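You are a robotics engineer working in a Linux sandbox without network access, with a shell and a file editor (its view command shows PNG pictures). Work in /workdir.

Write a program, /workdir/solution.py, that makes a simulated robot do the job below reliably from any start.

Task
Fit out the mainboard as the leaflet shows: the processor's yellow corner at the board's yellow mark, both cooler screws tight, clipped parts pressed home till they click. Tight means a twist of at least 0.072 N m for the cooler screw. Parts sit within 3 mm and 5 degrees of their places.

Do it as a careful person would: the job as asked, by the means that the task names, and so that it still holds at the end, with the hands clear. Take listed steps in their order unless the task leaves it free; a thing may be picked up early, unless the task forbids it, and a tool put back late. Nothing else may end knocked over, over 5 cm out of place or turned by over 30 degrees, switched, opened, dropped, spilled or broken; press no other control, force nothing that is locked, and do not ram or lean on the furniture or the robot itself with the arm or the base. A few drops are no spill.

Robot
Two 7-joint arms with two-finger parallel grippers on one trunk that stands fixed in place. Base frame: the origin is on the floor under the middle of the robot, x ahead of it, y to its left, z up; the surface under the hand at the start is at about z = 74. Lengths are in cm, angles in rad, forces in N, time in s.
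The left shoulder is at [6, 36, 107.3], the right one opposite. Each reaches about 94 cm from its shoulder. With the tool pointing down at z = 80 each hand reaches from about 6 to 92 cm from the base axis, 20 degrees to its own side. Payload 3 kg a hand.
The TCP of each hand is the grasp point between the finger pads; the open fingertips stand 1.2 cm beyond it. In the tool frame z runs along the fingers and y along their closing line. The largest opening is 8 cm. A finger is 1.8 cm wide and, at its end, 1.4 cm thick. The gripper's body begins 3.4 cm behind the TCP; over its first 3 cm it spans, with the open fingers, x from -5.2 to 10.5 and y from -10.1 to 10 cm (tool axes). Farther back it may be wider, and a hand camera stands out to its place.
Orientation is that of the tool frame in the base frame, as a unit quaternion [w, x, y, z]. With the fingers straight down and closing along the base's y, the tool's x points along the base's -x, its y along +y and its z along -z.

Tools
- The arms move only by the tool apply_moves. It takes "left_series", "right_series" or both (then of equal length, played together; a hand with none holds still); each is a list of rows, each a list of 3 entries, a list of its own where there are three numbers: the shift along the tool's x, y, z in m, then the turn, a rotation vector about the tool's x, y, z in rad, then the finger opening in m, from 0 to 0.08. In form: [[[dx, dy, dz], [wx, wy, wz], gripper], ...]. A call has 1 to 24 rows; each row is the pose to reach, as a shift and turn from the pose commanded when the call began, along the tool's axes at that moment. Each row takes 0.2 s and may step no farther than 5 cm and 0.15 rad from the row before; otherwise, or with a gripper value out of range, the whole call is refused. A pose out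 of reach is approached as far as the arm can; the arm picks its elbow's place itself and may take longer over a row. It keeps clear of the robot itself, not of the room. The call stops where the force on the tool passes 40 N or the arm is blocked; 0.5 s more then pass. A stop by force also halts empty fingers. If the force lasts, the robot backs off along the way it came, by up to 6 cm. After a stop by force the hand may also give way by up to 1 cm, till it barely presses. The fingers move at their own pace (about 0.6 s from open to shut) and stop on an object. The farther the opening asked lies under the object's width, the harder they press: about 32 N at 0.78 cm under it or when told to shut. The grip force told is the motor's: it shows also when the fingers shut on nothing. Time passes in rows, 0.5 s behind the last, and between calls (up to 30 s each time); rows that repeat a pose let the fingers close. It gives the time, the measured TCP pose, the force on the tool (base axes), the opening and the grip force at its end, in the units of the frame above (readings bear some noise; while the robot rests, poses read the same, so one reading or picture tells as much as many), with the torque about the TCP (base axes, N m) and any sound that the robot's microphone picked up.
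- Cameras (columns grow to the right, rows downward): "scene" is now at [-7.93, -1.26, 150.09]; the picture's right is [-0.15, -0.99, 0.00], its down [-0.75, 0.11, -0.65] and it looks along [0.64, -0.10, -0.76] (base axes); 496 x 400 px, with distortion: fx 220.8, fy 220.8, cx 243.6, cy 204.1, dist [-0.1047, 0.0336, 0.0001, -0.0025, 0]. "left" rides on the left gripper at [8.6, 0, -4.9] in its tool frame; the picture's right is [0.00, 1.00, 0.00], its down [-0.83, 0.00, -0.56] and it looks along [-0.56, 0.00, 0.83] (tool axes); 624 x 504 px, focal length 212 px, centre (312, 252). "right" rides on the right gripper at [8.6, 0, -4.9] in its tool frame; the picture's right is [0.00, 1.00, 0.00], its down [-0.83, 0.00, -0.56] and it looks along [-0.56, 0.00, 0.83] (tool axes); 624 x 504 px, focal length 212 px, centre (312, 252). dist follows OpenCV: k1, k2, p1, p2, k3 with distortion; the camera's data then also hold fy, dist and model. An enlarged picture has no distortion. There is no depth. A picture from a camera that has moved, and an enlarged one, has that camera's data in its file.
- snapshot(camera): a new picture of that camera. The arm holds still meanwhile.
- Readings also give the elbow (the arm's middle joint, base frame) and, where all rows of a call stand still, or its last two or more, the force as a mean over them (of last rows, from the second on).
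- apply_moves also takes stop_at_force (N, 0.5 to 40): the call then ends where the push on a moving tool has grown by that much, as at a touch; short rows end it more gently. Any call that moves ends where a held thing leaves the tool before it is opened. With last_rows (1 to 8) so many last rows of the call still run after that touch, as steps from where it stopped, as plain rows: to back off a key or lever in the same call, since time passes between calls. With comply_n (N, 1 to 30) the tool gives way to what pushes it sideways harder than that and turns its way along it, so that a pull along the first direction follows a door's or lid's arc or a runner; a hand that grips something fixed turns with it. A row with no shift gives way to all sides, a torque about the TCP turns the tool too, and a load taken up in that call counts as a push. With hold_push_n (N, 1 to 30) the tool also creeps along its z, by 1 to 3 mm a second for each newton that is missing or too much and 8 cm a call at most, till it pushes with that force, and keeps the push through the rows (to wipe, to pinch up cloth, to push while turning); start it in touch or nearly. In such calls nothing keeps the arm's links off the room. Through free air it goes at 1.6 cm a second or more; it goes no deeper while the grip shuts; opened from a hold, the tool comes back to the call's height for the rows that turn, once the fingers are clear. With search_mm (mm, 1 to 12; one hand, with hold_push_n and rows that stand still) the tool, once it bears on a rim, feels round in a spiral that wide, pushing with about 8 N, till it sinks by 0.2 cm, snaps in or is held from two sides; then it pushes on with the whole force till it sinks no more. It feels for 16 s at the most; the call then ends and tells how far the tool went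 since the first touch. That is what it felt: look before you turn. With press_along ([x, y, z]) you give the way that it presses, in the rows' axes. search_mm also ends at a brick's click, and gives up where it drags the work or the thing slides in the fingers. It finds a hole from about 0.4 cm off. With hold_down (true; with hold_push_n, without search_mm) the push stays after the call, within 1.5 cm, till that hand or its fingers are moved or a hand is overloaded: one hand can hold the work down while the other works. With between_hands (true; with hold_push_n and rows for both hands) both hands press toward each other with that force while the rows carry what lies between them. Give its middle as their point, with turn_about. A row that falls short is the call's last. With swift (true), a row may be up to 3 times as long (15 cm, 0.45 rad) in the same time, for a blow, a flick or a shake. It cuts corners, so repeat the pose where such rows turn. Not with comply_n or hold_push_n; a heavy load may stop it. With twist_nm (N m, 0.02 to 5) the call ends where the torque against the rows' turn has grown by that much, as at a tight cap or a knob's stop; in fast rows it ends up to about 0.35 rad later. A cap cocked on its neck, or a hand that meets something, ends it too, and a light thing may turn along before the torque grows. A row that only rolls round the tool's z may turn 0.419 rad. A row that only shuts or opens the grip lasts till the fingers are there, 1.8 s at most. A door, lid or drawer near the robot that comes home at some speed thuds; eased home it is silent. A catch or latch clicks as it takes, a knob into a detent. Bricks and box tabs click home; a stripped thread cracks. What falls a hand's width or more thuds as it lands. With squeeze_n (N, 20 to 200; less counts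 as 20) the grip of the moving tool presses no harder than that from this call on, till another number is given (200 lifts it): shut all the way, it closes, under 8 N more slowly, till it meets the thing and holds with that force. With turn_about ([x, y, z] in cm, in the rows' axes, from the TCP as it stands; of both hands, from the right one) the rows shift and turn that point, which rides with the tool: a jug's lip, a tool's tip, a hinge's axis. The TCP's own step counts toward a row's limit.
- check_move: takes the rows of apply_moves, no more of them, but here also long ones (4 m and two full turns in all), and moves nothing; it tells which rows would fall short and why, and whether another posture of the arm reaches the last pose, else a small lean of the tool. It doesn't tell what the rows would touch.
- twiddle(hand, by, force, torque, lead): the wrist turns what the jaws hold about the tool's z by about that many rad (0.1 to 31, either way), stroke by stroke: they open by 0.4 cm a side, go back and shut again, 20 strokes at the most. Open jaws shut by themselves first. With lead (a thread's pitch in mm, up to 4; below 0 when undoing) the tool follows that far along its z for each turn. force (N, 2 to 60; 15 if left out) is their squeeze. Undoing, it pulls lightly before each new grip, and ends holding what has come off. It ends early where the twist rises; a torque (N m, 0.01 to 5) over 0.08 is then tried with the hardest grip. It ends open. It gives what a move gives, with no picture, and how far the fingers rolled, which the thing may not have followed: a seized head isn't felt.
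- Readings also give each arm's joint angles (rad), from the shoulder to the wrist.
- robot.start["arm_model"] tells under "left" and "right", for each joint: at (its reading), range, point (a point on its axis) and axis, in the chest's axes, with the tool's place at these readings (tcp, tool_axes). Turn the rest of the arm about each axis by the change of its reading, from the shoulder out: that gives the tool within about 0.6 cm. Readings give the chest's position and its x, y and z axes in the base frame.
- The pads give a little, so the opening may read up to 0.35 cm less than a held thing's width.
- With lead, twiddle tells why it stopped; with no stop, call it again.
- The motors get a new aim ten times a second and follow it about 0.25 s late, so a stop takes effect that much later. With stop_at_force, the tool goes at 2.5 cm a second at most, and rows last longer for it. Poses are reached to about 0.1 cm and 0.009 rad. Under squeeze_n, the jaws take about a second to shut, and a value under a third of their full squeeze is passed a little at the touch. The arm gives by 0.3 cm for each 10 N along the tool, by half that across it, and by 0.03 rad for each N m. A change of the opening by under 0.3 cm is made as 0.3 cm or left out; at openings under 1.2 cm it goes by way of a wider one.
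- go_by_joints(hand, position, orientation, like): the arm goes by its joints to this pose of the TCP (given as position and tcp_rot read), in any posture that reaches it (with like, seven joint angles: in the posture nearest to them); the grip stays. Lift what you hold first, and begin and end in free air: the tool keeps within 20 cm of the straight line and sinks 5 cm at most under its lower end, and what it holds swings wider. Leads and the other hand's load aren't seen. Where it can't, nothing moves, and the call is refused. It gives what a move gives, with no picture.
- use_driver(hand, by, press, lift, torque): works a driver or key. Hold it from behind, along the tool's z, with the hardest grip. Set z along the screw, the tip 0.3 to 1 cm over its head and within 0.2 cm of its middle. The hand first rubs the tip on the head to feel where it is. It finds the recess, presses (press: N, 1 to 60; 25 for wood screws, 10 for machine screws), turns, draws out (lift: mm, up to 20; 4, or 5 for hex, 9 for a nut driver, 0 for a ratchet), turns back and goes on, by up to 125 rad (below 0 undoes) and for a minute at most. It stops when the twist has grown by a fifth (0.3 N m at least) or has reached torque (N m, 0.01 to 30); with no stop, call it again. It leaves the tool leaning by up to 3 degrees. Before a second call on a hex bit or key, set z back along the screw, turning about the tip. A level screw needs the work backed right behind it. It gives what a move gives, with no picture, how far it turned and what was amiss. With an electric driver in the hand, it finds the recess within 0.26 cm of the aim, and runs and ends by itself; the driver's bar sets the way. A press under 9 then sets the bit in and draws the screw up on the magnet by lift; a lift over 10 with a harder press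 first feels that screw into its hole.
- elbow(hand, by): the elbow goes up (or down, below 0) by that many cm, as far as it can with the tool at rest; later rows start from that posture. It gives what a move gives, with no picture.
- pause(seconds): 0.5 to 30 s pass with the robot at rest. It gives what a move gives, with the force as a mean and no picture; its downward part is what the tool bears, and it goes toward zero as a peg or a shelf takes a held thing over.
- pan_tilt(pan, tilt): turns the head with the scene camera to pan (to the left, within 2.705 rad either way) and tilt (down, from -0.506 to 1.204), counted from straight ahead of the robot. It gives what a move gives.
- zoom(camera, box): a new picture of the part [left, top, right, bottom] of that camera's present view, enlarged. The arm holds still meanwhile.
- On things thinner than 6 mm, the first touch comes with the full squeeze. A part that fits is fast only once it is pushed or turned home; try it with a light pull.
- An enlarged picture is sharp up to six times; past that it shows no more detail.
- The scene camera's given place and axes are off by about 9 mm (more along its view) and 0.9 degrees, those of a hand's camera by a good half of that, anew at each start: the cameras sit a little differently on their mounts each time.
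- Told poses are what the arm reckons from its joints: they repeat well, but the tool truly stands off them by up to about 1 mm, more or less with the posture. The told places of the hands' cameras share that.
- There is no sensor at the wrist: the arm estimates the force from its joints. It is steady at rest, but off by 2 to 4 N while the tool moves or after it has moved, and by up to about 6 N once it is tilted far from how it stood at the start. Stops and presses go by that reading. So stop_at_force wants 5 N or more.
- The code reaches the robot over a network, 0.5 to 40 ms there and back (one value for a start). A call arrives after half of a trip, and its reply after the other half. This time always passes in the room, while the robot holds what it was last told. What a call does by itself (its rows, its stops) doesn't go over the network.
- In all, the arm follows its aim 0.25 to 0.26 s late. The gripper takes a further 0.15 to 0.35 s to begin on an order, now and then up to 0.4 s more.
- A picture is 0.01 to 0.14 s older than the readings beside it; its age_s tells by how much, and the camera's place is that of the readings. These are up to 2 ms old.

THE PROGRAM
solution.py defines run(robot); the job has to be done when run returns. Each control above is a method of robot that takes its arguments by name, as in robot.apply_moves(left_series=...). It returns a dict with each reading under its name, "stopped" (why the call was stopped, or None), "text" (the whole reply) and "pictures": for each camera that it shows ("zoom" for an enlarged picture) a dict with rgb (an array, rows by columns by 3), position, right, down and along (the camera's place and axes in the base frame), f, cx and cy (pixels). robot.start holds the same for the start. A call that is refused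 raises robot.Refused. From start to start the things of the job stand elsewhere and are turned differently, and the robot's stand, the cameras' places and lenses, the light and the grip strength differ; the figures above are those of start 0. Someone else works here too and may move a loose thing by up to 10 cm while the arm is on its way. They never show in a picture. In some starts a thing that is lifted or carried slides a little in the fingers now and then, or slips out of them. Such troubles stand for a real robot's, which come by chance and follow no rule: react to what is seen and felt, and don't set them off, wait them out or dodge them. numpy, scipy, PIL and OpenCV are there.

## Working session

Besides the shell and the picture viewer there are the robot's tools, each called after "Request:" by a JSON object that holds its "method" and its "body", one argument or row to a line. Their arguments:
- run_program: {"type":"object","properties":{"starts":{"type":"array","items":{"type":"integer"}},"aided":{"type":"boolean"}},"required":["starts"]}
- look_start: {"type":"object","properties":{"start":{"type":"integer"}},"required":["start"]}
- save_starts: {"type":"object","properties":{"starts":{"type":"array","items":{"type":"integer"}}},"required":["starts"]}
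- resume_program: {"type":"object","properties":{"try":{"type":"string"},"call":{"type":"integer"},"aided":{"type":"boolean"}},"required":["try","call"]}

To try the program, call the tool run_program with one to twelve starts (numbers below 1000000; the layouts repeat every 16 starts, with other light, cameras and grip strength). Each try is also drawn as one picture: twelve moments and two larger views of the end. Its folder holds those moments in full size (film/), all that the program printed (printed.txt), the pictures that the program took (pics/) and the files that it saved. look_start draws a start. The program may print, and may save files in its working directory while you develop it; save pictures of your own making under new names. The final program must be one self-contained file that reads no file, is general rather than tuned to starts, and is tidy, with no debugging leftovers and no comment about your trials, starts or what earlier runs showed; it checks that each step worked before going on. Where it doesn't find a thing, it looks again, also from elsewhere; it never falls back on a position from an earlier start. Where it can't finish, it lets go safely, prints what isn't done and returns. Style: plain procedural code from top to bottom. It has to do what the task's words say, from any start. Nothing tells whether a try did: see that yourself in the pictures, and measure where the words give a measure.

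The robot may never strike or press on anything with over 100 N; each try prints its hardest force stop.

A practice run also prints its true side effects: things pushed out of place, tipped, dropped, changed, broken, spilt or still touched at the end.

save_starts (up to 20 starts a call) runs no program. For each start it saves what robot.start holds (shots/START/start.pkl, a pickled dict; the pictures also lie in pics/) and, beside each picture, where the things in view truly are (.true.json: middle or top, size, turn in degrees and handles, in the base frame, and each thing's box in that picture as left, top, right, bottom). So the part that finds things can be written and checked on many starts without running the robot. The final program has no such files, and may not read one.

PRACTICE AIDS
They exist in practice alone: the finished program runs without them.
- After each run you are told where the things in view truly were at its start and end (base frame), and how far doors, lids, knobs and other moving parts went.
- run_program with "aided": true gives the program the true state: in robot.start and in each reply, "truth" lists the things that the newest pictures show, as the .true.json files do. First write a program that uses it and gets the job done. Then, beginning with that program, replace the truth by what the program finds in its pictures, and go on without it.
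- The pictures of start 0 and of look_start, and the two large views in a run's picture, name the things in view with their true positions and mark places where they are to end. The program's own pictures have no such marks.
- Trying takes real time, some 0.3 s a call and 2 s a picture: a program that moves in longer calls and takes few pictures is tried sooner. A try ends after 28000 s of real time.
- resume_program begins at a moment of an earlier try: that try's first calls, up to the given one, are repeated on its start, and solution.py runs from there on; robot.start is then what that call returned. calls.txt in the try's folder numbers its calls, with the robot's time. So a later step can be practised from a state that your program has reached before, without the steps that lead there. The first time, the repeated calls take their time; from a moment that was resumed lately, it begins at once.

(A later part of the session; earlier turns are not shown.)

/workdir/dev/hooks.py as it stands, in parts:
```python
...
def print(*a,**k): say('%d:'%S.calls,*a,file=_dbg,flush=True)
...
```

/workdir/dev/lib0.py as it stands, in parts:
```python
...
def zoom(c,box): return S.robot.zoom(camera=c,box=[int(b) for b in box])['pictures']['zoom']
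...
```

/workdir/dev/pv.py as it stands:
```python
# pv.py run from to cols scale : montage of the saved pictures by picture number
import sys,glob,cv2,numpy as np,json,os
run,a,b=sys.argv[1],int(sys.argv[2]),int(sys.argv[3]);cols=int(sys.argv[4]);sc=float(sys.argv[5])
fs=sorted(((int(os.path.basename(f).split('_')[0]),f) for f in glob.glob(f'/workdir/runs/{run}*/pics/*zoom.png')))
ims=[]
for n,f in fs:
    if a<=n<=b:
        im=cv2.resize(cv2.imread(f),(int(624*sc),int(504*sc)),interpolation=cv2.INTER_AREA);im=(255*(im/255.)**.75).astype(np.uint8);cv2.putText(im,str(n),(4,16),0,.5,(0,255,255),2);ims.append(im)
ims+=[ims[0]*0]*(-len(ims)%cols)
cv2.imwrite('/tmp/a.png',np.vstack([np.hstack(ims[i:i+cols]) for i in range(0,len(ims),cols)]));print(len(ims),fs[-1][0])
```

```bash
cd /workdir && cat src/a_base.py src/c_move.py src/k_run.py
```

```text
"""Fits out the mainboard: processor, frame, heat sinks, cooler, screws, fan, memory and cards.

Lengths are in cm and poses are 4 x 4 matrices in the base frame. Every thing has a model made of
coloured boxes, which is matched to the hand cameras' pictures and is used to keep the hands clear.
"""
from itertools import chain
from types import SimpleNamespace

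import cv2
import numpy as np
from scipy.optimize import least_squares
from scipy.spatial import cKDTree
from scipy.spatial.transform import Rotation

HANDS = ("left", "right")
TABLE = 74.0
S = SimpleNamespace()  # all that is known about the robot and the things


class Trouble(Exception):
    """A step did not work."""


class NoWay(Trouble):
    """A hand cannot get somewhere."""


# ---------------------------------------------------------------- poses

def shift(x=0.0, y=0.0, z=0.0):
    pose = np.eye(4)
    pose[:3, 3] = x, y, z
    return pose


def spin(vector):
    pose = np.eye(4)
    pose[:3, :3] = cv2.Rodrigues(np.array(vector, float))[0]
    return pose


def turn(axis, degrees):
    return spin(np.eye(3)["xyz".index(axis)] * np.radians(degrees))


def flat(x, y, z, yaw):
    return shift(x, y, z) @ turn("z", yaw)


def nudge(six):
    """The pose of a shift and a rotation vector."""
    return shift(*six[:3]) @ spin(six[3:6])


def inverse(pose):
    return np.linalg.inv(pose)


def apply(pose, points):
    return np.asarray(points, float) @ pose[:3, :3].T + pose[:3, 3]


def rotation_vector(pose):
    return Rotation.from_matrix(pose[..., :3, :3]).as_rotvec()


def six_of(pose):
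    """The pose's shift and rotation vector."""
    return np.append(pose[:3, 3], rotation_vector(pose))


def apart(a, b):
    """The distance and the angle in degrees between two poses."""
    step = inverse(a) @ b
    return np.linalg.norm(step[:3, 3]), np.degrees(np.linalg.norm(rotation_vector(step)))


def heading(pose):
    return np.degrees(np.arctan2(pose[1, 0], pose[0, 0]))


def unit(vectors):
    return vectors / (np.linalg.norm(vectors, axis=-1, keepdims=True) + 1e-12)


def raised(pose, height):
    return shift(z=height) @ pose


DOWN = turn("y", 180)  # fingers down, camera on the robot's side
CORNERS = np.array([(x, y, z) for x in (-1, 1) for y in (-1, 1) for z in (-1, 1)])


# ---------------------------------------------------------------- moving

PACE = 3.0  # the longest step of a row


def call(name, **arguments):
    try:
        reply = getattr(S.robot, name)(**arguments)
    except S.robot.Refused as refusal:
        S.aim = {hand: tool(hand) for hand in HANDS}
        raise NoWay(f"{name} was refused: {refusal}") from refusal
    S.calls += 1  #dbg
    if "left_position" in reply:
        S.reading, S.resting = reply, name == "pause"
    heard = " ".join(line for line in reply["text"].splitlines() if line.startswith("heard"))
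    S.sounds += heard
    if "pop" in heard and not any(S.held.values()):
        note_unclipped()
    if "heard" in reply["text"] or reply["stopped"]:  #dbg
        print("   ", name, brief(reply, arguments))  #dbg
    return reply


def note_unclipped():
    """Takes the clipped part that is next to the fingers for loose again."""
    hands = joined(*[placed(hand_boxes(width(hand)), tool(hand)) for hand in HANDS])
    near = {name: gaps([S.things[name]], model_of(name).boxes, hands)[0] for name in S.seats if PARTS[name].clips}
    if min(near.values(), default=1) < 1:
        del S.seats[min(near, key=near.get)]


def rest():
    """Lets the arms come to rest."""
    if not S.resting:
        call("pause", seconds=0.5)


def tool(hand):
    w, x, y, z = S.reading[hand + "_tcp_rot"]
    pose = shift(*S.reading[hand + "_position"])
    pose[:3, :3] = Rotation.from_quat([x, y, z, w]).as_matrix()
    return pose


def joints(hand):
    return np.array(S.reading[hand + "_joint angles"], float)


def width(hand):
    return S.reading[hand + "_grip_width"]


def rows(hand, poses):
    """The rows for these poses. Tiny turns are left out, as every turn ends with an error of its own."""
    steps = inverse(S.aim[hand]) @ np.array(poses)
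    turns = rotation_vector(steps)
    turns *= np.linalg.norm(turns, axis=1).max() > 0.004
    S.aim[hand] = S.aim[hand] @ nudge(np.append(steps[-1, :3, 3], turns[-1]))
    return [[(step[:3, 3] / 100).tolist(), vector.tolist(), S.opening[hand] / 100]
            for step, vector in zip(steps, turns)]


def review_aim(hand, trust):
    """Draws the reckoning of the commanded pose toward the measured one."""
    distance, angle = apart(S.aim[hand], tool(hand))
    shares = np.repeat([1 if distance > 0.15 else 1 - trust, 1 if angle > 0.9 else 0.25], 3)
    S.aim[hand] = S.aim[hand] @ nudge(shares * six_of(inverse(S.aim[hand]) @ tool(hand)))


def line(start, goal, step=PACE, angle=7.5):
    """The poses on the straight way from start to goal, without the first."""
    distance, degrees = apart(start, goal)
    count = max(1, int(np.ceil(max(distance / step, degrees / angle))))
    vector = rotation_vector(inverse(start) @ goal)
    way = goal[:3, 3] - start[:3, 3]
    return [shift(*way * k / count) @ start @ spin(vector * k / count) for k in range(1, count + 1)]


def follow(hand, poses, **options):
    """Moves through the poses and gives the last reply; ends early at a stop."""
    for first in range(0, len(poses), 24):
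        reply = call("apply_moves", **{hand + "_series": rows(hand, poses[first:first + 24])}, **options)
        short = apart(tool(hand), S.aim[hand])[0] > 1.5
        review_aim(hand, 0 if reply["stopped"] or "hold_push_n" in options else 0.65)
        if reply["stopped"] or short:
            break
    check_holds()
    return reply


def check_holds():
    """Raises Trouble if a hand has lost what it held; that is then to be looked for under the fingers."""
    for hand in [hand for hand in HANDS if S.held[hand]]:
        if "left the tool" in (S.reading["stopped"] or "") or S.reading[hand + "_gripper_force"] < 8:
            call("pause", seconds=1.0)
        if width(hand) < 0.08:
            (name, grip), S.held[hand] = S.held[hand], None
            S.lost[name] = tool(hand) @ grip
            S.things.pop(name, None)
            move(hand, tool(hand) @ shift(z=-4), 1, stop_at_force=10)
            raise Trouble(f"the {name} has slipped out of the fingers")


def move(hand, goal, step=PACE, **options):
    return follow(hand, line(S.aim[hand], goal, step), **options)


def stay(hand, count=1, **options):
    return follow(hand, [S.aim[hand]] * count, **options)


def sweep(start, goal, extra, step=PACE, angle=7.0):
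    """The poses on a straight way on which yaw and lean change evenly, with extra degrees of yaw."""
    yaws = np.array([yaw_of(start), yaw_of(goal)])
    leans = [rotation_vector(pose @ inverse(turn("z", yaw) @ DOWN)) for pose, yaw in zip((start, goal), yaws)]
    change = (yaws[1] - yaws[0] + 180) % 360 - 180 + extra
    way = goal[:3, 3] - start[:3, 3]
    turning = abs(change) + np.degrees(np.linalg.norm(leans[1] - leans[0]))
    count = max(1, int(np.ceil(max(np.linalg.norm(way) / step, turning / angle))))
    return [shift(*(start[:3, 3] + k * way)) @ spin(leans[0] + k * (leans[1] - leans[0]))
            @ turn("z", yaws[0] + k * change) @ DOWN for k in np.arange(1, count + 1) / count]


def lifted(hand, pose, height, upright):
    """The pose at this height, drawn in toward the shoulder if it is far out; if upright, with less lean."""
    way = pose[:3, 3] - 20 * pose[:3, 2] - shoulder(hand)
    back = min(max(np.hypot(*way[:2]) - 70, 0), 0.7 * (height - pose[2, 3]))
    lean = rotation_vector(pose @ inverse(turn("z", yaw_of(pose)) @ DOWN))
    lean *= upright * min((height - pose[2, 3]) / 10, 1)
    return shift(*-back * unit(way[:2]), height - pose[2, 3]) @ pose @ spin(-lean @ pose[:3, :3])


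def plain_ways(hand, start, goal):
    """Ways that rise from the start, cross over and sink to the goal, the lowest first; then the straight ones."""
    base = max(start[2, 3], goal[2, 3])
    leaning = max(start[2, 2], goal[2, 2]) > -0.94
    heights = [base + rise for rise in (0, 3, 7, 12, 19, 28) if base + rise < 116]
    if np.linalg.norm((goal - start)[:2, 3]) > 10:
        heights.sort(key=lambda height: height < TABLE + 8)  # something may lie there that has not been seen
    for height in heights:
        for upright in (False, True)[:1 + leaning]:
            first, last = lifted(hand, start, height, upright), lifted(hand, goal, height, upright)
            for extra in (0, 360, -360):
                way = (sweep(start, first, 0) if height > start[2, 3] else []) + sweep(first, last, extra)
                yield way + (sweep(last, goal, 0, 2) if height > goal[2, 3] else [])
    for extra in (0, 360, -360):
        yield sweep(start, goal, extra)


def detours(hand, start, goal):
    """Ways by random places near both ends, between which the joints turn evenly; the shortest first."""
    stops, random = [], np.random.default_rng(0)
    for wide in np.linspace(2, 15, 250):
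        ends = [raised(end, random.choice([0, 3, 7])) @ shift(z=-random.choice([0, 0, 5])) for end in (start, goal)]
        stops += [ends[0]] + [shift(*random.normal(size=2) * wide, abs(random.normal()) * wide)
                              @ lifted(hand, end, end[2, 3] + random.uniform(0, 10), random.random() < 0.7)
                              for end in ends] + [ends[1]]
    angles, room = (values.reshape(250, 4, -1) for values in postures(hand, stops))
    turning = np.abs(np.diff(angles, axis=1)).sum(2)
    for k in np.argsort(turning.sum(1)):
        if room[k].min() > -0.02 and room[k, 1:3].min() > 0.1:
            steps = np.vstack([np.linspace(*angles[k, leg:leg + 2], 2 + int(turning[k, leg] / 0.15))[1:]
                               for leg in range(3)])
            poses = [start, stops[4 * k], *forward(hand, steps[:-1])[0], stops[4 * k + 3], goal]
            yield [pose for a, b in zip(poses, poses[1:]) for pose in line(a, b)]


def route(hand, start, goal, others):
    """A way to the goal that the arm can go and that keeps clear; None if there is none."""
    own = carried(hand)
    ends = gaps([start, goal], own, others)
    for way in chain(plain_ways(hand, start, goal), detours(hand, start, goal)):
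        fine = np.array([p for a, b in zip([start] + way, way) for p in line(a, b, 1.5, 4)])
        leeway = [end + 0.3 * np.linalg.norm(fine[:, :2, 3] - pose[:2, 3], axis=1) - 0.15
                  for end, pose in zip(ends, (start, goal))]
        if (gaps(fine, own, others) < np.minimum(np.min(leeway, 0), 1.5)).any():
            continue
        angles, room = postures(hand, [start] + way)
        angles[0, 6] = joints(hand)[6] if abs(angles[0, 6] - joints(hand)[6]) > 3 else angles[0, 6]
        if (room[2:] > -0.02).all() and np.abs(np.diff(angles[:, 6])).max() < 2.5 \
                and (arm_gaps(hand, angles) > 0).all():
            return way
    return None


def all_but(hand):
    """The boxes of all that this hand could run into."""
    other = other_hand(hand)
    return joined(obstacles(), placed(carried(other), tool(other)))


def unwind(hand):
    """Brings the arm back to its elbow-up posture, with the tool where it is."""
    (best,), (room,) = postures(hand, [tool(hand)])
    now, aim = joints(hand), S.aim[hand]
    best[6] += 2 * np.pi * np.round((now[6] - best[6]) / (2 * np.pi))
    if np.abs(best - now).max() < 0.45 or room < -0.1:
        return
    way = forward(hand, np.linspace(now, best, 15))[0]
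    if min(best[1], now[1]) > 0.3:
        call("elbow", hand=hand, by=30)
    elif gaps(way, carried(hand), all_but(hand)).min() > 1.5:
        x, y, z, w = Rotation.from_matrix(aim[:3, :3]).as_quat()
        try:
            call("go_by_joints", hand=hand, position=aim[:3, 3].tolist(), orientation=[w, x, y, z], like=best.tolist())
        except NoWay:
            return
    print("unwind", hand, now.round(2), best.round(2), joints(hand).round(2), six(inverse(aim) @ tool(hand)))  #dbg
    review_aim(hand, 0)


def travel(hand, goal, alone=True):
    """Takes the hand to the goal round all that is in the way; alone, the other hand is parked first."""
    if alone:
        park(other_hand(hand))
    for _ in range(3):
        way = route(hand, S.aim[hand], goal, all_but(hand))
        if way is None:
            S.noway = hand, goal, joints(hand), {h: width(h) for h in HANDS}  #dbg
            checkpoint("noway")  #dbg
            raise NoWay(f"the {hand} hand has no clear way")
        for piece in np.array_split(way, -(-len(way) // 14)):
            unwind(hand)
            if "force" in (follow(hand, piece)["stopped"] or ""):
                S.doubt = True
                raise Trouble(f"the {hand} hand has met something")
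            if apart(tool(hand), piece[-1])[0] > 1.5:
                break
        distance, angle = apart(tool(hand), goal)
        if distance < 0.5 and angle < 1.5:
            return
        print("TRAVEL short", distance, angle, S.reading["stopped"], joints(hand))  #dbg
    raise NoWay(f"the {hand} hand does not get there")


def settle(hand, goal, tolerance=0.05):
    """Moves to a goal nearby and corrects what is left; the height matters less."""
    for _ in range(4):
        miss = (tool(hand) - goal)[:3, 3] * [1, 1, 0.6]
        if np.linalg.norm(miss) < tolerance and apart(tool(hand), goal)[1] < 9 * tolerance:
            break
        if move(hand, goal, 2.0)["stopped"]:
            break
        rest()
    if apart(tool(hand), goal)[0] > 0.6:
        raise Trouble(f"the {hand} hand is held up")


def set_fingers(hand, opening, **options):
    S.opening[hand] = float(np.clip(opening, 0, 8))
    return stay(hand, **options)


def park(hand):
    goal = shift(48, 52 * side_of(hand), 106) @ DOWN
    if apart(tool(hand), goal)[0] > 3:
        travel(hand, goal, alone=False)


# ---------------------------------------------------------------- the job

def get_ready():
    """Finds all things, with new attempts if that fails."""
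    for _ in range(3):
        try:
            return prepare()
        except Trouble as trouble:
            print("Looking again:", trouble)
            trouble_seen(trouble)  #dbg
    raise Trouble("the things could not be found")


def clear_hands():
    """Sets down whatever is still held, and takes the hands away from the work."""
    for hand in HANDS:
        for step in (let_go, set_down_here):
            try:
                if S.held[hand]:
                    step(hand)
            except Trouble as trouble:
                print("While letting go:", trouble)
    for hand in HANDS:
        try:
            park(hand)
        except Trouble as trouble:
            print("While drawing back:", trouble)


def run(robot):
    start_up(robot)
    try:
        get_ready()
        for name in 2 * list(PARTS):  # the second round is for a part that has come loose again
            if name == "cooler" and name not in S.seats:
                level_frame()
            install(name)
            checkpoint(name)  #dbg
            if name == SCREWS[-1]:
                tighten_screws()
                checkpoint("tight")  #dbg
    except Trouble as trouble:
        print("Giving up:", trouble)
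        say("Giving up:", trouble)  #dbg
    clear_hands()
    undone = [f"{name} not fitted" for name in PARTS if name not in S.seats]
    undone += [f"{name} not tight" for name in SCREWS if name not in S.tight]
    undone += ["driver not in its stand"] * (not driver_stands())
    print("Not done: " + ", ".join(undone) if undone else "All parts are fitted and both screws are tight.")
    say(S.calls, undone or "ALL DONE")  #dbg
```

```bash
cd /workdir && cat src/h_hold.py src/i_fit.py
```

```text
# ---------------------------------------------------------------- holding

IN_PADS = np.array([1, 0, 1, 0, 1, 0])  # how a thing can slide between the fingers, in the tool's axes


def held_pose(hand):
    return tool(hand) @ S.held[hand][1]


def goal_for(hand, pose):
    """The tool's pose that puts the held thing at this pose."""
    return pose @ inverse(S.held[hand][1])


def held_fit(name, view, before):
    """Fits a held thing to a picture: where it was, where it may have sagged to, else wherever it fits."""
    pivot, spread = view.tool @ shift(z=0.6), np.array([0.1, 0.1, 0.1, 0.02, 0.03, 0.02])
    best = refine(name, [view], before, before, spread, pivot)
    sag = unit(-view.tool[2, :3] * IN_PADS[:3])
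    reach = 0.2 * model_of(name).radius + 0.2
    near = [shift(*depth * sag) for depth in (0.13, 0.26, 0.4)]
    far = [nudge(slide) for slide in S.random.uniform(-1, 1, (120, 6)) * [0.6 * reach, 0, reach, 0, 0.12, 0]]
    lever = apply(inverse(pivot) @ before, model_of(name).middle)
    drooped = [turn("y", pitch) for pitch in range(-90, 91, 6)
               if name in CARDS and apply(pivot @ turn("y", pitch), lever)[2] < apply(pivot, lever)[2]]
    for good, slides, gain, looser in ((0.93, near, 0.04, 1), (0.66, far + drooped, 0.17, 2)):
        if best[1] < good:
            starts = pivot @ np.array(slides) @ inverse(pivot) @ before
            fits = [refine(name, [view], start, start, spread * looser, pivot, reach=0.15 * looser) for start in starts]
            best = max([best] + [found for found in fits if found[1] > best[1] + gain], key=lambda found: found[1])
    return best


def in_hand(hand):
    """Measures how the held thing sits in the fingers. Gives the angle by which it has turned in them."""
    name, grip = S.held[hand]
    model = model_of(name)
    view = photograph(hand, apply(held_pose(hand), model.middle), 1.1 * model.radius + 0.3)
    check_holds()
    pose, match = held_fit(name, view, view.tool @ grip)
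    keep("held", view, pose=pose, name=name)  #dbg
    print("in hand", name, six(inverse(view.tool) @ pose @ inverse(grip)), round(match, 2), width(hand))  #dbg
    if match > 0.7 * clear_match(name):
        S.held[hand] = name, inverse(view.tool) @ pose
    return apart(grip, S.held[hand][1])[1]


def stand_off(name, grasp, pose=None, opening=0.0):
    """How far the hand has to back off from this grasp for its fingertips to be clear of the thing.

    Given the thing's pose, the fingers, at this opening, are to be clear of the things round it as well.
    """
    backs = np.arange(1, 9, 0.25)
    poses = np.array([grasp @ shift(z=-back) for back in backs])
    clear = gaps(poses, hand_boxes(0), model_of(name).boxes, -np.inf) > 0.6
    if pose is not None:
        clear &= gaps(pose @ poses @ shift(z=0.3), hand_boxes(opening), obstacles(name)) > 0.15
    return backs[clear.argmax()] if clear.any() else backs[-1]


def reach_in(hand, goal, back, force):
    """Moves the open fingers round a thing from back cm away; draws back if they meet something."""
    settle(hand, goal @ shift(z=0.3 - back), 0.07)
    for _ in range(2):
        if not move(hand, goal, 0.4, stop_at_force=force)["stopped"]:
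            break
    print("reach in", six(inverse(goal) @ tool(hand)))  #dbg
    if apart(tool(hand), goal)[0] > 0.25:
        move(hand, goal @ shift(z=-back), 1)
        raise Trouble("the fingers met something")
    settle(hand, goal, 0.06)


def grip_shut(hand, name, pose, hold, askew=0.0):
    """Shuts the fingers on a thing; tells whether they hold it. Caught askew, it may seem that much wider."""
    set_fingers(hand, 0)
    if S.reading[hand + "_gripper_force"] < 10:
        stay(hand, 4)
    print("shut", width(hand), hold.span, brief(S.reading, {hand + "_series": 0}))  #dbg
    if not max(hold.least, 0.15) < width(hand) < hold.span + 0.16 + askew:
        set_fingers(hand, hold.opening)
        return False
    S.held[hand] = name, nudge(IN_PADS * six_of(inverse(tool(hand)) @ pose @ hold.reach)) @ inverse(hold.grasp)
    return True


def pick(name, plan, rise=3.5):
    """Takes a thing up."""
    hand, hold, model = plan.hand, plan.hold, model_of(name)
    print("pick", name, hand, six(hold.reach @ DOWN), float(hold.opening))  #dbg
    pose, back = plan.pose, stand_off(name, hold.reach, plan.pose, hold.opening)
    set_fingers(hand, hold.opening)
    travel(hand, pose @ hold.reach @ shift(z=-back))
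    view = photograph(hand, middle_of(name), 1.2 * model.radius + 0.3)
    if in_sight(name, view, pose):
        freedom = LEVEL * [1, 1, 1, 1, 1, name not in SCREWS or abs(pose[2, 2]) < 0.9]
        pose, match = fit(name, [view], pose, min(0.15, 0.1 * model.radius), freedom)
        keep(name, view, pose=pose)  #dbg
        print("hover", name, six(inverse(plan.pose) @ pose), round(match, 2), back)  #dbg
        if match < 0.75 * clear_match(name) or apart(pose @ hold.reach, plan.pose @ hold.reach)[0] > 0.6:
            raise Trouble(f"the {name} is no longer where it was")
    S.things[name] = S.origin = pose
    goal = pose @ hold.reach
    reach_in(hand, goal, back, 8)
    if not grip_shut(hand, name, pose, hold, 0.06 * hold.span if hold.square else 0.35):
        move(hand, goal @ shift(z=-back), 1)
        raise Trouble(f"the fingers did not get hold of the {name}")
    if move(hand, raised(tool(hand), rise), 0.7)["stopped"]:
        raise Trouble(f"the {name} does not come free")


def touch(plan):
    """Sets the shut fingers on top of a thing."""
    set_fingers(plan.hand, 0)
    travel(plan.hand, raised(plan.touch, 1.5))
    settle(plan.hand, raised(plan.touch, 1.1), 0.08)
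    S.idle, S.sounds = np.array(S.reading[plan.hand + "_force"]), ""
    move(plan.hand, raised(plan.touch, -0.8), 0.3, stop_at_force=6)


def wipe(plan):
    """Moves the shut fingers by the plan's step while they bear on a thing. Gives the way that they went."""
    touch(plan)
    down = S.aim[plan.hand][:3, :3].T @ [0, 0, -1]
    move(plan.hand, plan.step @ S.aim[plan.hand], 0.4, hold_push_n=8, press_along=down.tolist())
    print("dragged", six(inverse(plan.step @ plan.touch) @ tool(plan.hand)), brief(S.reading, {plan.hand + "_series": 0}))  #dbg
    way = (tool(plan.hand) - plan.touch)[:3, 3]
    move(plan.hand, raised(tool(plan.hand), 3), 0.7)
    return way


def drag(name, plan):
    """Slides a flat thing over the table with the shut fingers on top of it."""
    middle = middle_of(name) + wipe(plan)
    put(name, shift(*middle[:2]) @ resting(name, S.things[name]))


def release(hand, others):
    """Opens the fingers as far as the others leave room, and draws them back."""
    name, grip = S.held[hand]
    S.things[name], S.held[hand] = held_pose(hand), None
    widest = np.clip(np.ptp(pinched(model_of(name).edge, inverse(grip), 0.25)), width(hand), width(hand) + 0.6)
    openings = widest + np.array([0.45, 0.65, 0.9, 1.2, 1.6])
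    room = hand_gaps(np.tile(raised(tool(hand), -0.2), (5, 1, 1)), openings, others, -np.inf)
    set_fingers(hand, openings[room > 0.15].max(initial=openings[0]))
    move(hand, tool(hand) @ shift(z=-stand_off(name, inverse(grip))), 0.7)


def strain_at(hand, places, wider):
    """The strain of having the held thing at each of the places, with room to open the fingers wider.

    If there is no other way, the fingers may brush against things.
    """
    poses = goal_for(hand, np.reshape(places, (-1, 4, 4)))
    for slack in (0, 0.15, 0.3):
        costs = strain(hand, poses, np.full(len(poses), width(hand) + wider), obstacles(), slack=slack)
        if np.isfinite(costs).any():
            break
    return costs


def put_down(hand, places):
    """Sets the held thing down at the handiest of the places."""
    name = S.held[hand][0]
    costs = strain_at(hand, places, 0.6) + [apart(place, held_pose(hand))[0] / 100 for place in places]
    if not np.isfinite(costs).any():
        raise NoWay(f"there is no place for the {name}")
    place = places[costs.argmin()]
    print("put down", name, show(place))  #dbg
    travel(hand, goal_for(hand, raised(place, 3)))
    if in_hand(hand) > 8:
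        travel(hand, goal_for(hand, raised(place, 3)))
    settle(hand, goal_for(hand, raised(place, 2.6)), 0.08)
    move(hand, goal_for(hand, raised(place, -0.15)), 0.3, stop_at_force=6)
    release(hand, obstacles())
    S.things[name] = place


def meet(giver):
    """Brings the held part and the other hand together. Gives the hold that this hand is to take."""
    (name, grip), taker = S.held[giver], other_hand(giver)
    park(taker)
    for hold, place in handovers(name, giver, inverse(grip), width(giver), taking_costs(name, taker), slack=0.15):
        goal, ready = goal_for(giver, place), place @ hold.grasp @ shift(z=-stand_off(name, hold.grasp) - 4)
        if route(giver, S.aim[giver], goal, all_but(giver)) \
                and route(taker, S.aim[taker], ready, joined(obstacles(), placed(carried(giver), goal))):
            print("handover", show(place), six(hold.grasp @ DOWN), hold.span)  #dbg
            set_fingers(taker, hold.opening)
            travel(giver, goal)
            travel(taker, ready, alone=False)
            return hold
    raise NoWay(f"the {name} cannot be passed to the other hand")


def seen_by_taker(giver, grasp):
    """The pose of the part in the one hand as the other hand's camera sees it."""
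    name, before = S.held[giver][0], held_pose(giver)
    model = model_of(name)
    view = photograph(other_hand(giver), apply(before, model.middle), 1.1 * model.radius + 0.4)
    sight = np.linalg.qr((before[:3, 3] - camera(view)[:3, 3])[:, None], "complete")[0]
    pivot = shift(*(before @ grasp)[:3, 3])
    pivot[:3, :3] = sight * np.linalg.det(sight)
    pose, match = refine(name, [view], before, before, np.array([0.05, 0.2, 0.2, 0.015, 0.015, 0.015]), pivot,
                         placed(hand_boxes(width(giver)), tool(giver)), 0.25)
    keep("taker", view, pose=pose, name=name)  #dbg
    print("taker sees", six(inverse(before @ grasp) @ pose @ grasp), round(match, 2))  #dbg
    return pose if match > 0.7 * clear_match(name) else before


def hand_over(giver):
    """Passes the held part to the other hand, in a hold with which that one can seat it."""
    name, taker, hold = S.held[giver][0], other_hand(giver), meet(giver)
    back = stand_off(name, hold.grasp) + 0.4
    if in_hand(giver) > 8:
        raise Trouble(f"the {name} has turned in the fingers")
    move(taker, held_pose(giver) @ hold.grasp @ shift(z=-back), 1.5, stop_at_force=8)
    pose = seen_by_taker(giver, hold.grasp)
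    checkpoint("meeting")  #dbg
    reach_in(taker, pose @ hold.grasp, back, 6)
    if not grip_shut(taker, name, pose, hold, 0.1 * hold.span):
        move(taker, pose @ hold.grasp @ shift(z=-back - 4), 1)
        raise Trouble(f"the other hand did not get hold of the {name}")
    release(giver, placed(hand_boxes(width(taker)), tool(taker)))
    move(giver, tool(giver) @ shift(z=-5), 2)
    in_hand(taker)


# ---------------------------------------------------------------- fitting a part

ROUND_ABOUT = np.array([(0, 0), (0, 0), (1, 0), (-1, 0), (0, 1), (0, -1), (1, 1), (-1, -1), (1, -1), (-1, 1)])


def sight_board(hand, point):
    """Measures the board's pose by the dots round a point on it. Tells whether they were seen."""
    board = S.things["board"]
    for target, half in ((0.8 * point * [1, 1, 0], 6), (0 * point, 11)):
        view = photograph(hand, apply(board, target), half)
        match = match_dots(view, board, 0.3) or match_dots(view, board, 1.5)
        keep("dots", view)  #dbg
        print("dots", match and (six(inverse(board) @ match[0]), len(match[1])))  #dbg
        if match and len(match[1]) >= 10:
            put("board", levelled(match[0]))
            return True
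    return False


def best_seat(hand):
    """The handiest way to seat the part as it is held; None if there is none."""
    seats = PARTS[S.held[hand][0]].seats
    costs = strain_at(hand, S.things["board"] @ seats, 0.4)
    print("seat costs", costs.min().round(1))  #dbg
    return seats[costs.argmin()] if np.isfinite(costs).any() else None


def over_seat(hand, seat, height):
    return goal_for(hand, raised(S.things["board"] @ seat, height))


def off_seat(hand, seat):
    """The held thing's pose as seen from its seat."""
    return inverse(S.things["board"] @ seat) @ held_pose(hand)


def push_down(hand, force, count, **options):
    way = S.aim[hand][:3, :3].T @ [0, 0, -1]
    return stay(hand, count, hold_push_n=force, press_along=way.tolist(), **options)


def bear_down(hand, force):
    """Takes a step toward pressing with this force, and straight down, although the arm gives slantwise."""
    felt = S.reading[hand + "_force"] - S.idle
    down = 0.04 * np.clip(force - felt[2], -20, 7)
    inward = unit((shoulder(hand) - tool(hand)[:3, 3])[:2])
    move(hand, shift(*(0.007 * felt[:2] + 0.15 * down * inward), -down) @ S.aim[hand])


def ease_off(hand):
    """Takes the push off what the hand bears on."""
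    for _ in range(5):
        if S.reading[hand + "_force"][2] - S.idle[2] > 4:
            bear_down(hand, 0)
    print("eased", brief(S.reading, {hand + "_series": 0}))  #dbg


def bring_over(hand, seat, height):
    """Brings the held thing above its seat and measures the board from there.

    If the thing hides the dots, the board is measured from a little aside, else with the other hand's camera.
    """
    for aside in (shift(), shift(0, 4, 5), shift(0, -4, 5)):
        try:
            travel(hand, over_seat(hand, aside @ seat, height))
        except NoWay:
            continue
        if sight_board(hand, seat[:3, 3]):
            break
    else:
        park(hand)
        locate("board")
    if apart(tool(hand), over_seat(hand, seat, height))[0] > 1:
        travel(hand, over_seat(hand, seat, height))


def lower(hand, seat, aside):
    """Lowers the held part onto its seat, a little aside, till it touches. Tells whether it has gone in."""
    name = S.held[hand][0]
    kind, aim, turned = PARTS[name], seat @ shift(*aside), in_hand(hand)
    if turned > 15 and name not in SCREWS or turned > 3 and best_seat(hand) is None:
        raise Trouble(f"the {name} has turned in the fingers")
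    settle(hand, over_seat(hand, aim, kind.entry + 0.3))
    S.idle = np.array(S.reading[hand + "_force"])
    print("over", six(off_seat(hand, seat)))  #dbg
    for _ in range(2):
        move(hand, over_seat(hand, aim, -0.1), 0.15, stop_at_force=6)
        print("lowered", six(off_seat(hand, seat)))  #dbg
        if off_seat(hand, seat)[2, 3] < kind.home:
            return True
    return False


def back_up(hand, seat):
    """Lifts the held part off its seat and measures the board anew."""
    move(hand, raised(tool(hand), PARTS[S.held[hand][0]].entry + 0.9 - off_seat(hand, seat)[2, 3]), 0.5)
    sight_board(hand, seat[:3, 3])


def lay_in(hand, seat):
    """Lays a loose part into its seat; where it catches, tries again a little aside."""
    name = S.held[hand][0]
    for aside in 0.09 * ROUND_ABOUT:
        if lower(hand, seat, aside):
            if name not in SCREWS:
                push_down(hand, 8, 4)
                ease_off(hand)
            return
        back_up(hand, seat)
    raise Trouble(f"the {name} does not go into its seat")


def press_home(hand):
    """Pushes down ever harder till the clips snap, and eases off again; tells whether they did."""
    for _ in range(14):
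        if "snap" in S.sounds or S.reading[hand + "_force"][2] - S.idle[2] > 31:
            break
        bear_down(hand, 34)
        print("push", show(tool(hand)), brief(S.reading, {hand + "_series": 0}))  #dbg
    ease_off(hand)
    return "snap" in S.sounds


def clip_in(hand, seat):
    """Presses a part home till it clicks; where it catches, feels round for the way in.

    Tells whether it has clicked. If not, it stands in its seat and is to be pressed home from above.
    """
    name, S.sounds = S.held[hand][0], ""
    for attempt, aside in enumerate(0.09 * ROUND_ABOUT[:6]):
        entered = lower(hand, seat, aside)
        if attempt and "snap" not in S.sounds:
            sunk = push_down(hand, 14, 4, search_mm=4)["stopped"]
            entered = sunk and off_seat(hand, seat)[2, 3] < PARTS[name].home
            print("searched", six(off_seat(hand, seat)), brief(S.reading, {hand + "_series": 0}))  #dbg
        if entered and name == "drive sink" and "snap" not in S.sounds:  # any lower, a finger catches the frame
            move(hand, raised(tool(hand), 0.15))
            return False
        if (entered or attempt) and press_home(hand) or "snap" in S.sounds:
            return True
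        lopsided = tool(hand)[2, 2] > -0.96 or np.hypot(*(tool(hand) - held_pose(hand))[:2, 3]) > 1.5
        if entered and attempt > (0 if lopsided else 1):
            return False
        back_up(hand, seat)
    raise Trouble(f"the {name} does not click home")


def press(name, plan):
    """Presses a part that stands in its seat home with the shut fingers."""
    touch(plan)
    if press_home(plan.hand):
        S.seats[name] = seat_taken(name, S.things[name])
        put(name, S.things["board"] @ S.seats[name])
    move(plan.hand, raised(tool(plan.hand), 3), 0.7)


def seat_taken(name, pose):
    """The seat in which a part with this pose sits; None if there is none."""
    highest = max(0.25, PARTS[name].home)
    for seat in PARTS[name].seats:
        away = inverse(S.things["board"] @ seat) @ pose
        lowest, angle = (-0.7, 10) if name in SCREWS else (-0.25, 3)
        if np.hypot(*away[:2, 3]) < 0.2 and lowest < away[2, 3] < highest and apart(np.eye(4), away)[1] < angle:
            return seat
    return None


def seen_seated(hand, name):
    """Whether a picture shows the part to sit in its seat."""
    model, pose = model_of(name), S.things[name]
    view = photograph(hand, middle_of(name), 1.2 * model.radius + 0.3)
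    spread = np.array([0.05, 0.05, 0.2, 0.03, 0.03, 0.01]) * np.repeat([1, 3 / model.radius], 3)
    found, match = refine(name, [view], pose, pose, spread, pose, obstacles(name))
    keep("after", view, pose=found, name=name)  #dbg
    print("after", six(inverse(pose) @ found), round(match, 2))  #dbg
    return match > 0.8 * clear_match(name) and seat_taken(name, found) is not None


def seat_part(hand):
    """Puts the held part into its seat, and notes it as seated once that is heard or seen."""
    name, seat = S.held[hand][0], best_seat(hand)
    if seat is None:
        raise Trouble(f"the {name} cannot be seated as it is held")
    kind = PARTS[name]
    bring_over(hand, seat, kind.entry + 1.6)
    checkpoint("over " + name)  #dbg
    if not kind.clips:
        lay_in(hand, seat)
    elif clip_in(hand, seat):
        S.seats[name] = seat
    else:
        S.tried[name] = []
    print("seated", six(off_seat(hand, seat)))  #dbg
    release(hand, obstacles())
    put(name, S.things["board"] @ seat)
    move(hand, raised(tool(hand), 1.5))
    if not kind.clips and seen_seated(hand, name):
        S.seats[name] = seat


def let_go(hand):
    """Sets down what the hand holds: in its stand or on the bare table, else where it was taken, else anyhow."""
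    name = S.held[hand][0]
    move(hand, raised(tool(hand), 2), 0.7)
    if name == "driver":
        return return_driver(hand)
    for places in (free_spots(name), [S.origin], free_spots(name, [resting(name, held_pose(hand))])):
        try:
            return put_down(hand, places)
        except NoWay:
            continue
    set_down_here(hand)


def set_down_here(hand):
    """Lowers the held thing till it touches, and lets it go."""
    move(hand, raised(tool(hand), TABLE - tool(hand)[2, 3]), 0.5, stop_at_force=6)
    release(hand, obstacles())


def recover():
    """Frees the hands after a mishap, and looks round if things may have been pushed."""
    for hand in HANDS:
        if S.held[hand]:
            let_go(hand)
    if S.doubt or "board" not in S.things:
        locate("board")
        renew_stock()


def install(name):
    """Fetches a part and fits it, with new attempts after a mishap."""
    laid = False
    for attempt in range(18):
        try:
            recover()
            if name in S.seats:
                return
            if name in SCREWS and not S.before:
                S.before = look_round(middle_of("board") + [0, 0, 2], 14)
            locate(name)
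            seat = None if PARTS[name].clips else seat_taken(name, S.things[name])
            if seat is not None:
                S.seats[name] = seat
                continue
            plan, purpose = plan_pick(name, laid)
            if purpose in ("drag", "press"):
                (drag if purpose == "drag" else press)(name, plan)
                continue
            pick(name, plan)
            in_hand(plan.hand)
            if purpose == "free":
                put_down(plan.hand, free_spots(name, [resting(name, held_pose(plan.hand))]))
            elif purpose == "lay":
                put_down(plan.hand, free_spots(name))
                laid = True
            elif best_seat(plan.hand) is None:
                checkpoint("picked " + name)  #dbg
                hand_over(plan.hand)
                seat_part(other_hand(plan.hand))
            else:
                seat_part(plan.hand)
        except Trouble as trouble:
            print("Trying again:", trouble)
            trouble_seen(trouble)  #dbg
            if attempt % 3 == 2 and name in known(*S.seats):
                S.lost[name] = S.things.pop(name)  # perhaps something else has been taken for it
    if name not in S.seats:
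        raise Trouble(f"the {name} could not be fitted")


def level_frame():
    """Looks at the frame once more before it is covered. A side that has ridden up on the socket is wiped down."""
    for _ in range(6):
        try:
            locate("board")
            pose, match = inspect("frame", S.things["frame"], level=False)
            if seat_taken("frame", pose) is not None:
                return
            if match > 0.8 * clear_match("frame"):
                put("frame", pose)
                sides = np.vstack([pose[:3, :2].T, -pose[:3, :2].T])
                outward = sides[sides[:, 2].argmax()] * [1, 1, 0]
                wipe(plan_touch("frame", middle_of("frame") + 2.4 * outward, shift(*0.4 * outward)))
        except Trouble as trouble:
            print("Trying again:", trouble)
            trouble_seen(trouble)  #dbg
    del S.seats["frame"]
    install("frame")
```

```bash
cd /workdir && ls runs/058_start350/pics/*zoom.png | sed 's/.*pics\///; s/_zoom.png//' | sort -n | awk '{a[NR]=$1} END{print NR, a[1], a[NR]}'; grep -c zoom runs/058_start350/calls.txt; cat runs/058_start350/pics/004_zoom.json; python3 - <<'EOF'
import glob,os
calls=[l.split() for l in open('/workdir/runs/058_start350/calls.txt')]
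z=[(int(c[0]),float(c[1])) for c in calls if c[3]=='zoom']
fs=sorted(int(os.path.basename(f).split('_')[0]) for f in glob.glob('/workdir/runs/058_start350/pics/*zoom.png'))
print(len(z),len(fs))
for (c,t),f in zip(z,fs):
    if 680<c<830 or 1170<c<1340: print(f"{c}>{f}",end=' ')
EOF
```

```text
846 004 3272
846
{"position": [32.01, -39.97, 112.7], "right": [-0.0015, 1.0, 0.0011], "down": [0.8248, 0.0006, 0.5654], "along": [0.5654, 0.0017, -0.8248], "f": 424.4, "cx": 312.0, "cy": 444.0, "age_s": 0.121}846 846
682>736 685>739 688>742 691>745 696>750 712>767 718>773 722>777 725>780 729>784 732>787 735>790 738>793 741>797 744>800 747>803 750>806 753>809 756>812 776>833 779>836 799>856 802>860 805>863 807>865 809>867 812>870 814>872 816>874 818>876 820>878 822>880 829>887 1173>1239 1176>1242 1186>1252 1200>1266 1203>1269 1207>1273 1209>1275 1211>1277 1214>1281 1216>1283 1218>1285 1220>1287 1222>1289 1224>1291 1230>1297 1235>1302 1238>1305 1242>1309 1245>1312 1249>1316 1256>1323 1260>1327 1261>1328 1278>1345 1279>1346 1302>1370 1327>1395 1330>1398 1334>1402 1336>1404 1338>1406 
```

```bash
cd /workdir && python3 dev/pv.py 058_start350 736 880 6 0.4 && cp /tmp/a.png /tmp/a1.png && python3 dev/pv.py 058_start350 1239 1410 6 0.4 && cp /tmp/a.png /tmp/a2.png
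```

```text
36 3272
36 3272
```

View /tmp/a1.png

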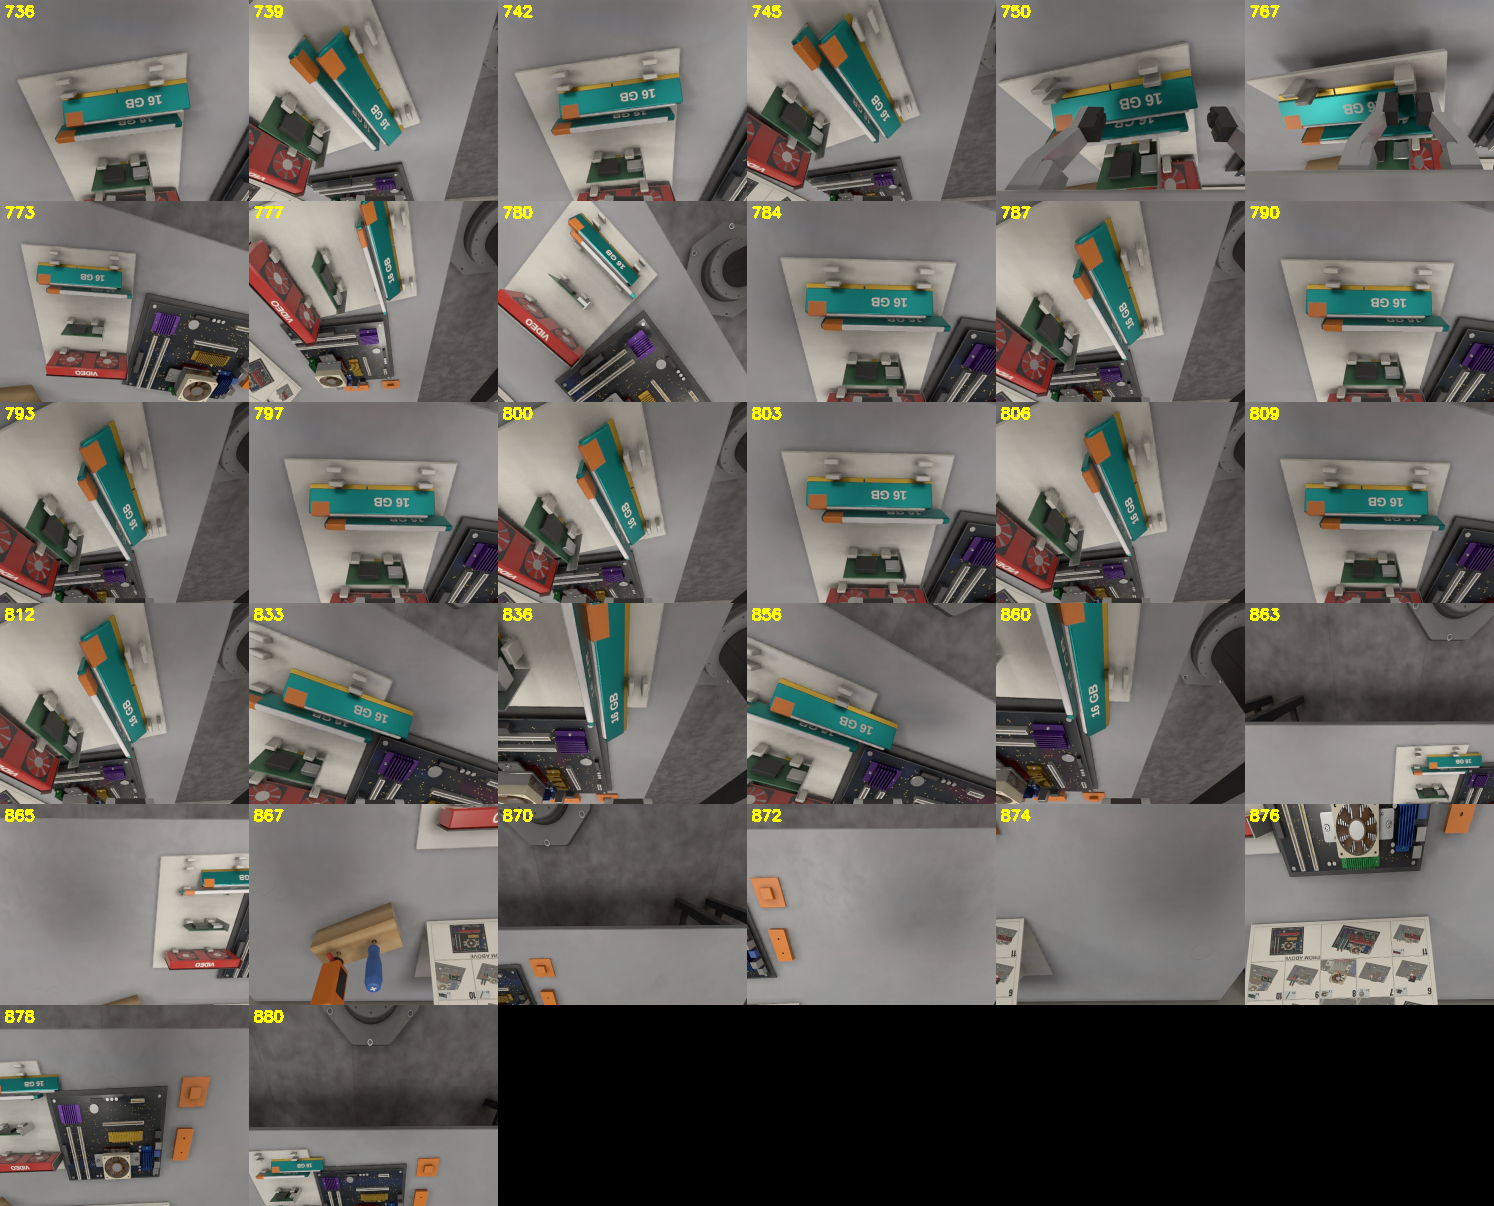

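View /tmp/a2.png

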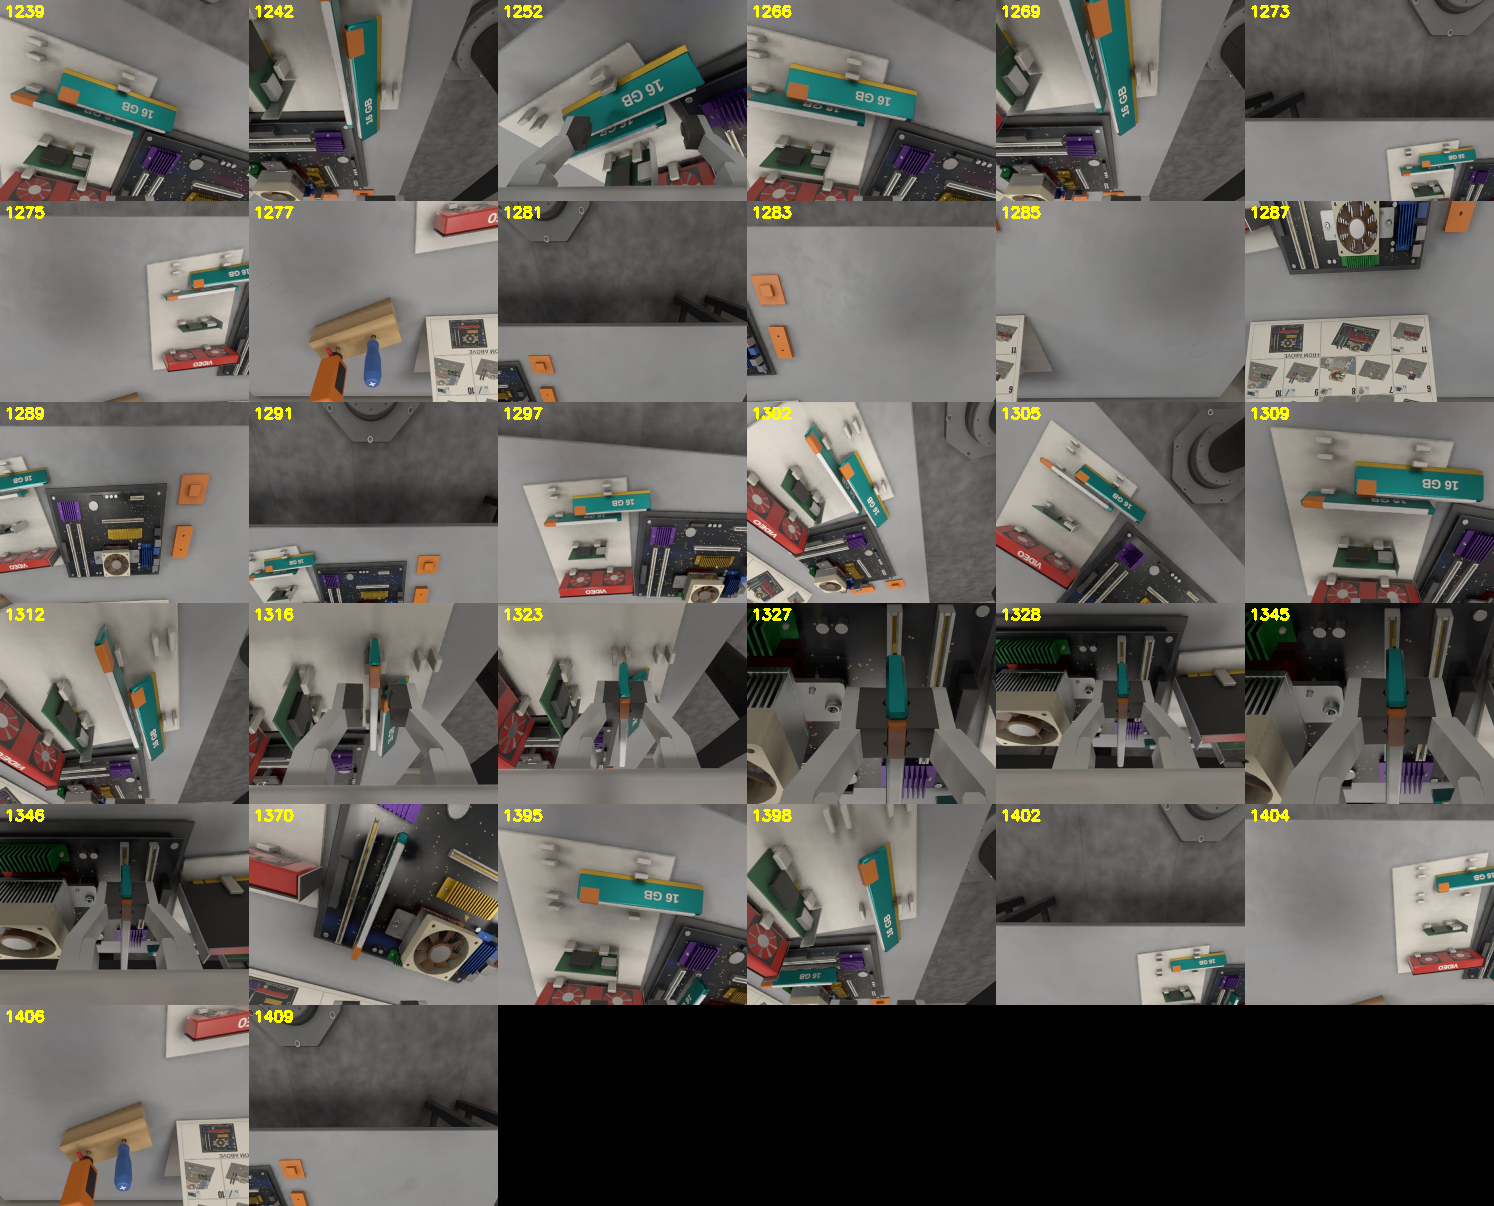

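```bash
cd /workdir && python3 - <<'EOF'
import glob,os
calls=[l.split() for l in open('/workdir/runs/058_start350/calls.txt')]
z=[(int(c[0]),float(c[1])) for c in calls if c[3]=='zoom']
fs=sorted(int(os.path.basename(f).split('_')[0]) for f in glob.glob('/workdir/runs/058_start350/pics/*zoom.png'))
for (c,t),f in zip(z,fs):
    if 1385<c<1560: print(f"{c}>{f}",end=' ')
EOF
python3 dev/pv.py 058_start350 1455 1615 6 0.4
```

```text
1387>1456 1390>1459 1393>1462 1403>1472 1410>1479 1415>1484 1425>1495 1428>1498 1432>1502 1434>1504 1436>1506 1439>1509 1441>1511 1443>1513 1445>1515 1447>1517 1450>1520 1454>1524 1457>1527 1460>1530 1463>1533 1466>1536 1471>1541 1486>1556 1491>1561 1492>1562 1496>1566 1497>1567 1500>1571 1501>1572 1510>1581 1514>1585 1517>1588 1520>1591 1523>1594 1527>1598 1530>1601 1534>1605 1537>1608 1540>1611 1543>1614 1547>1618 1550>1621 1552>1623 1554>1625 1557>1628 1559>1630 42 3272
```

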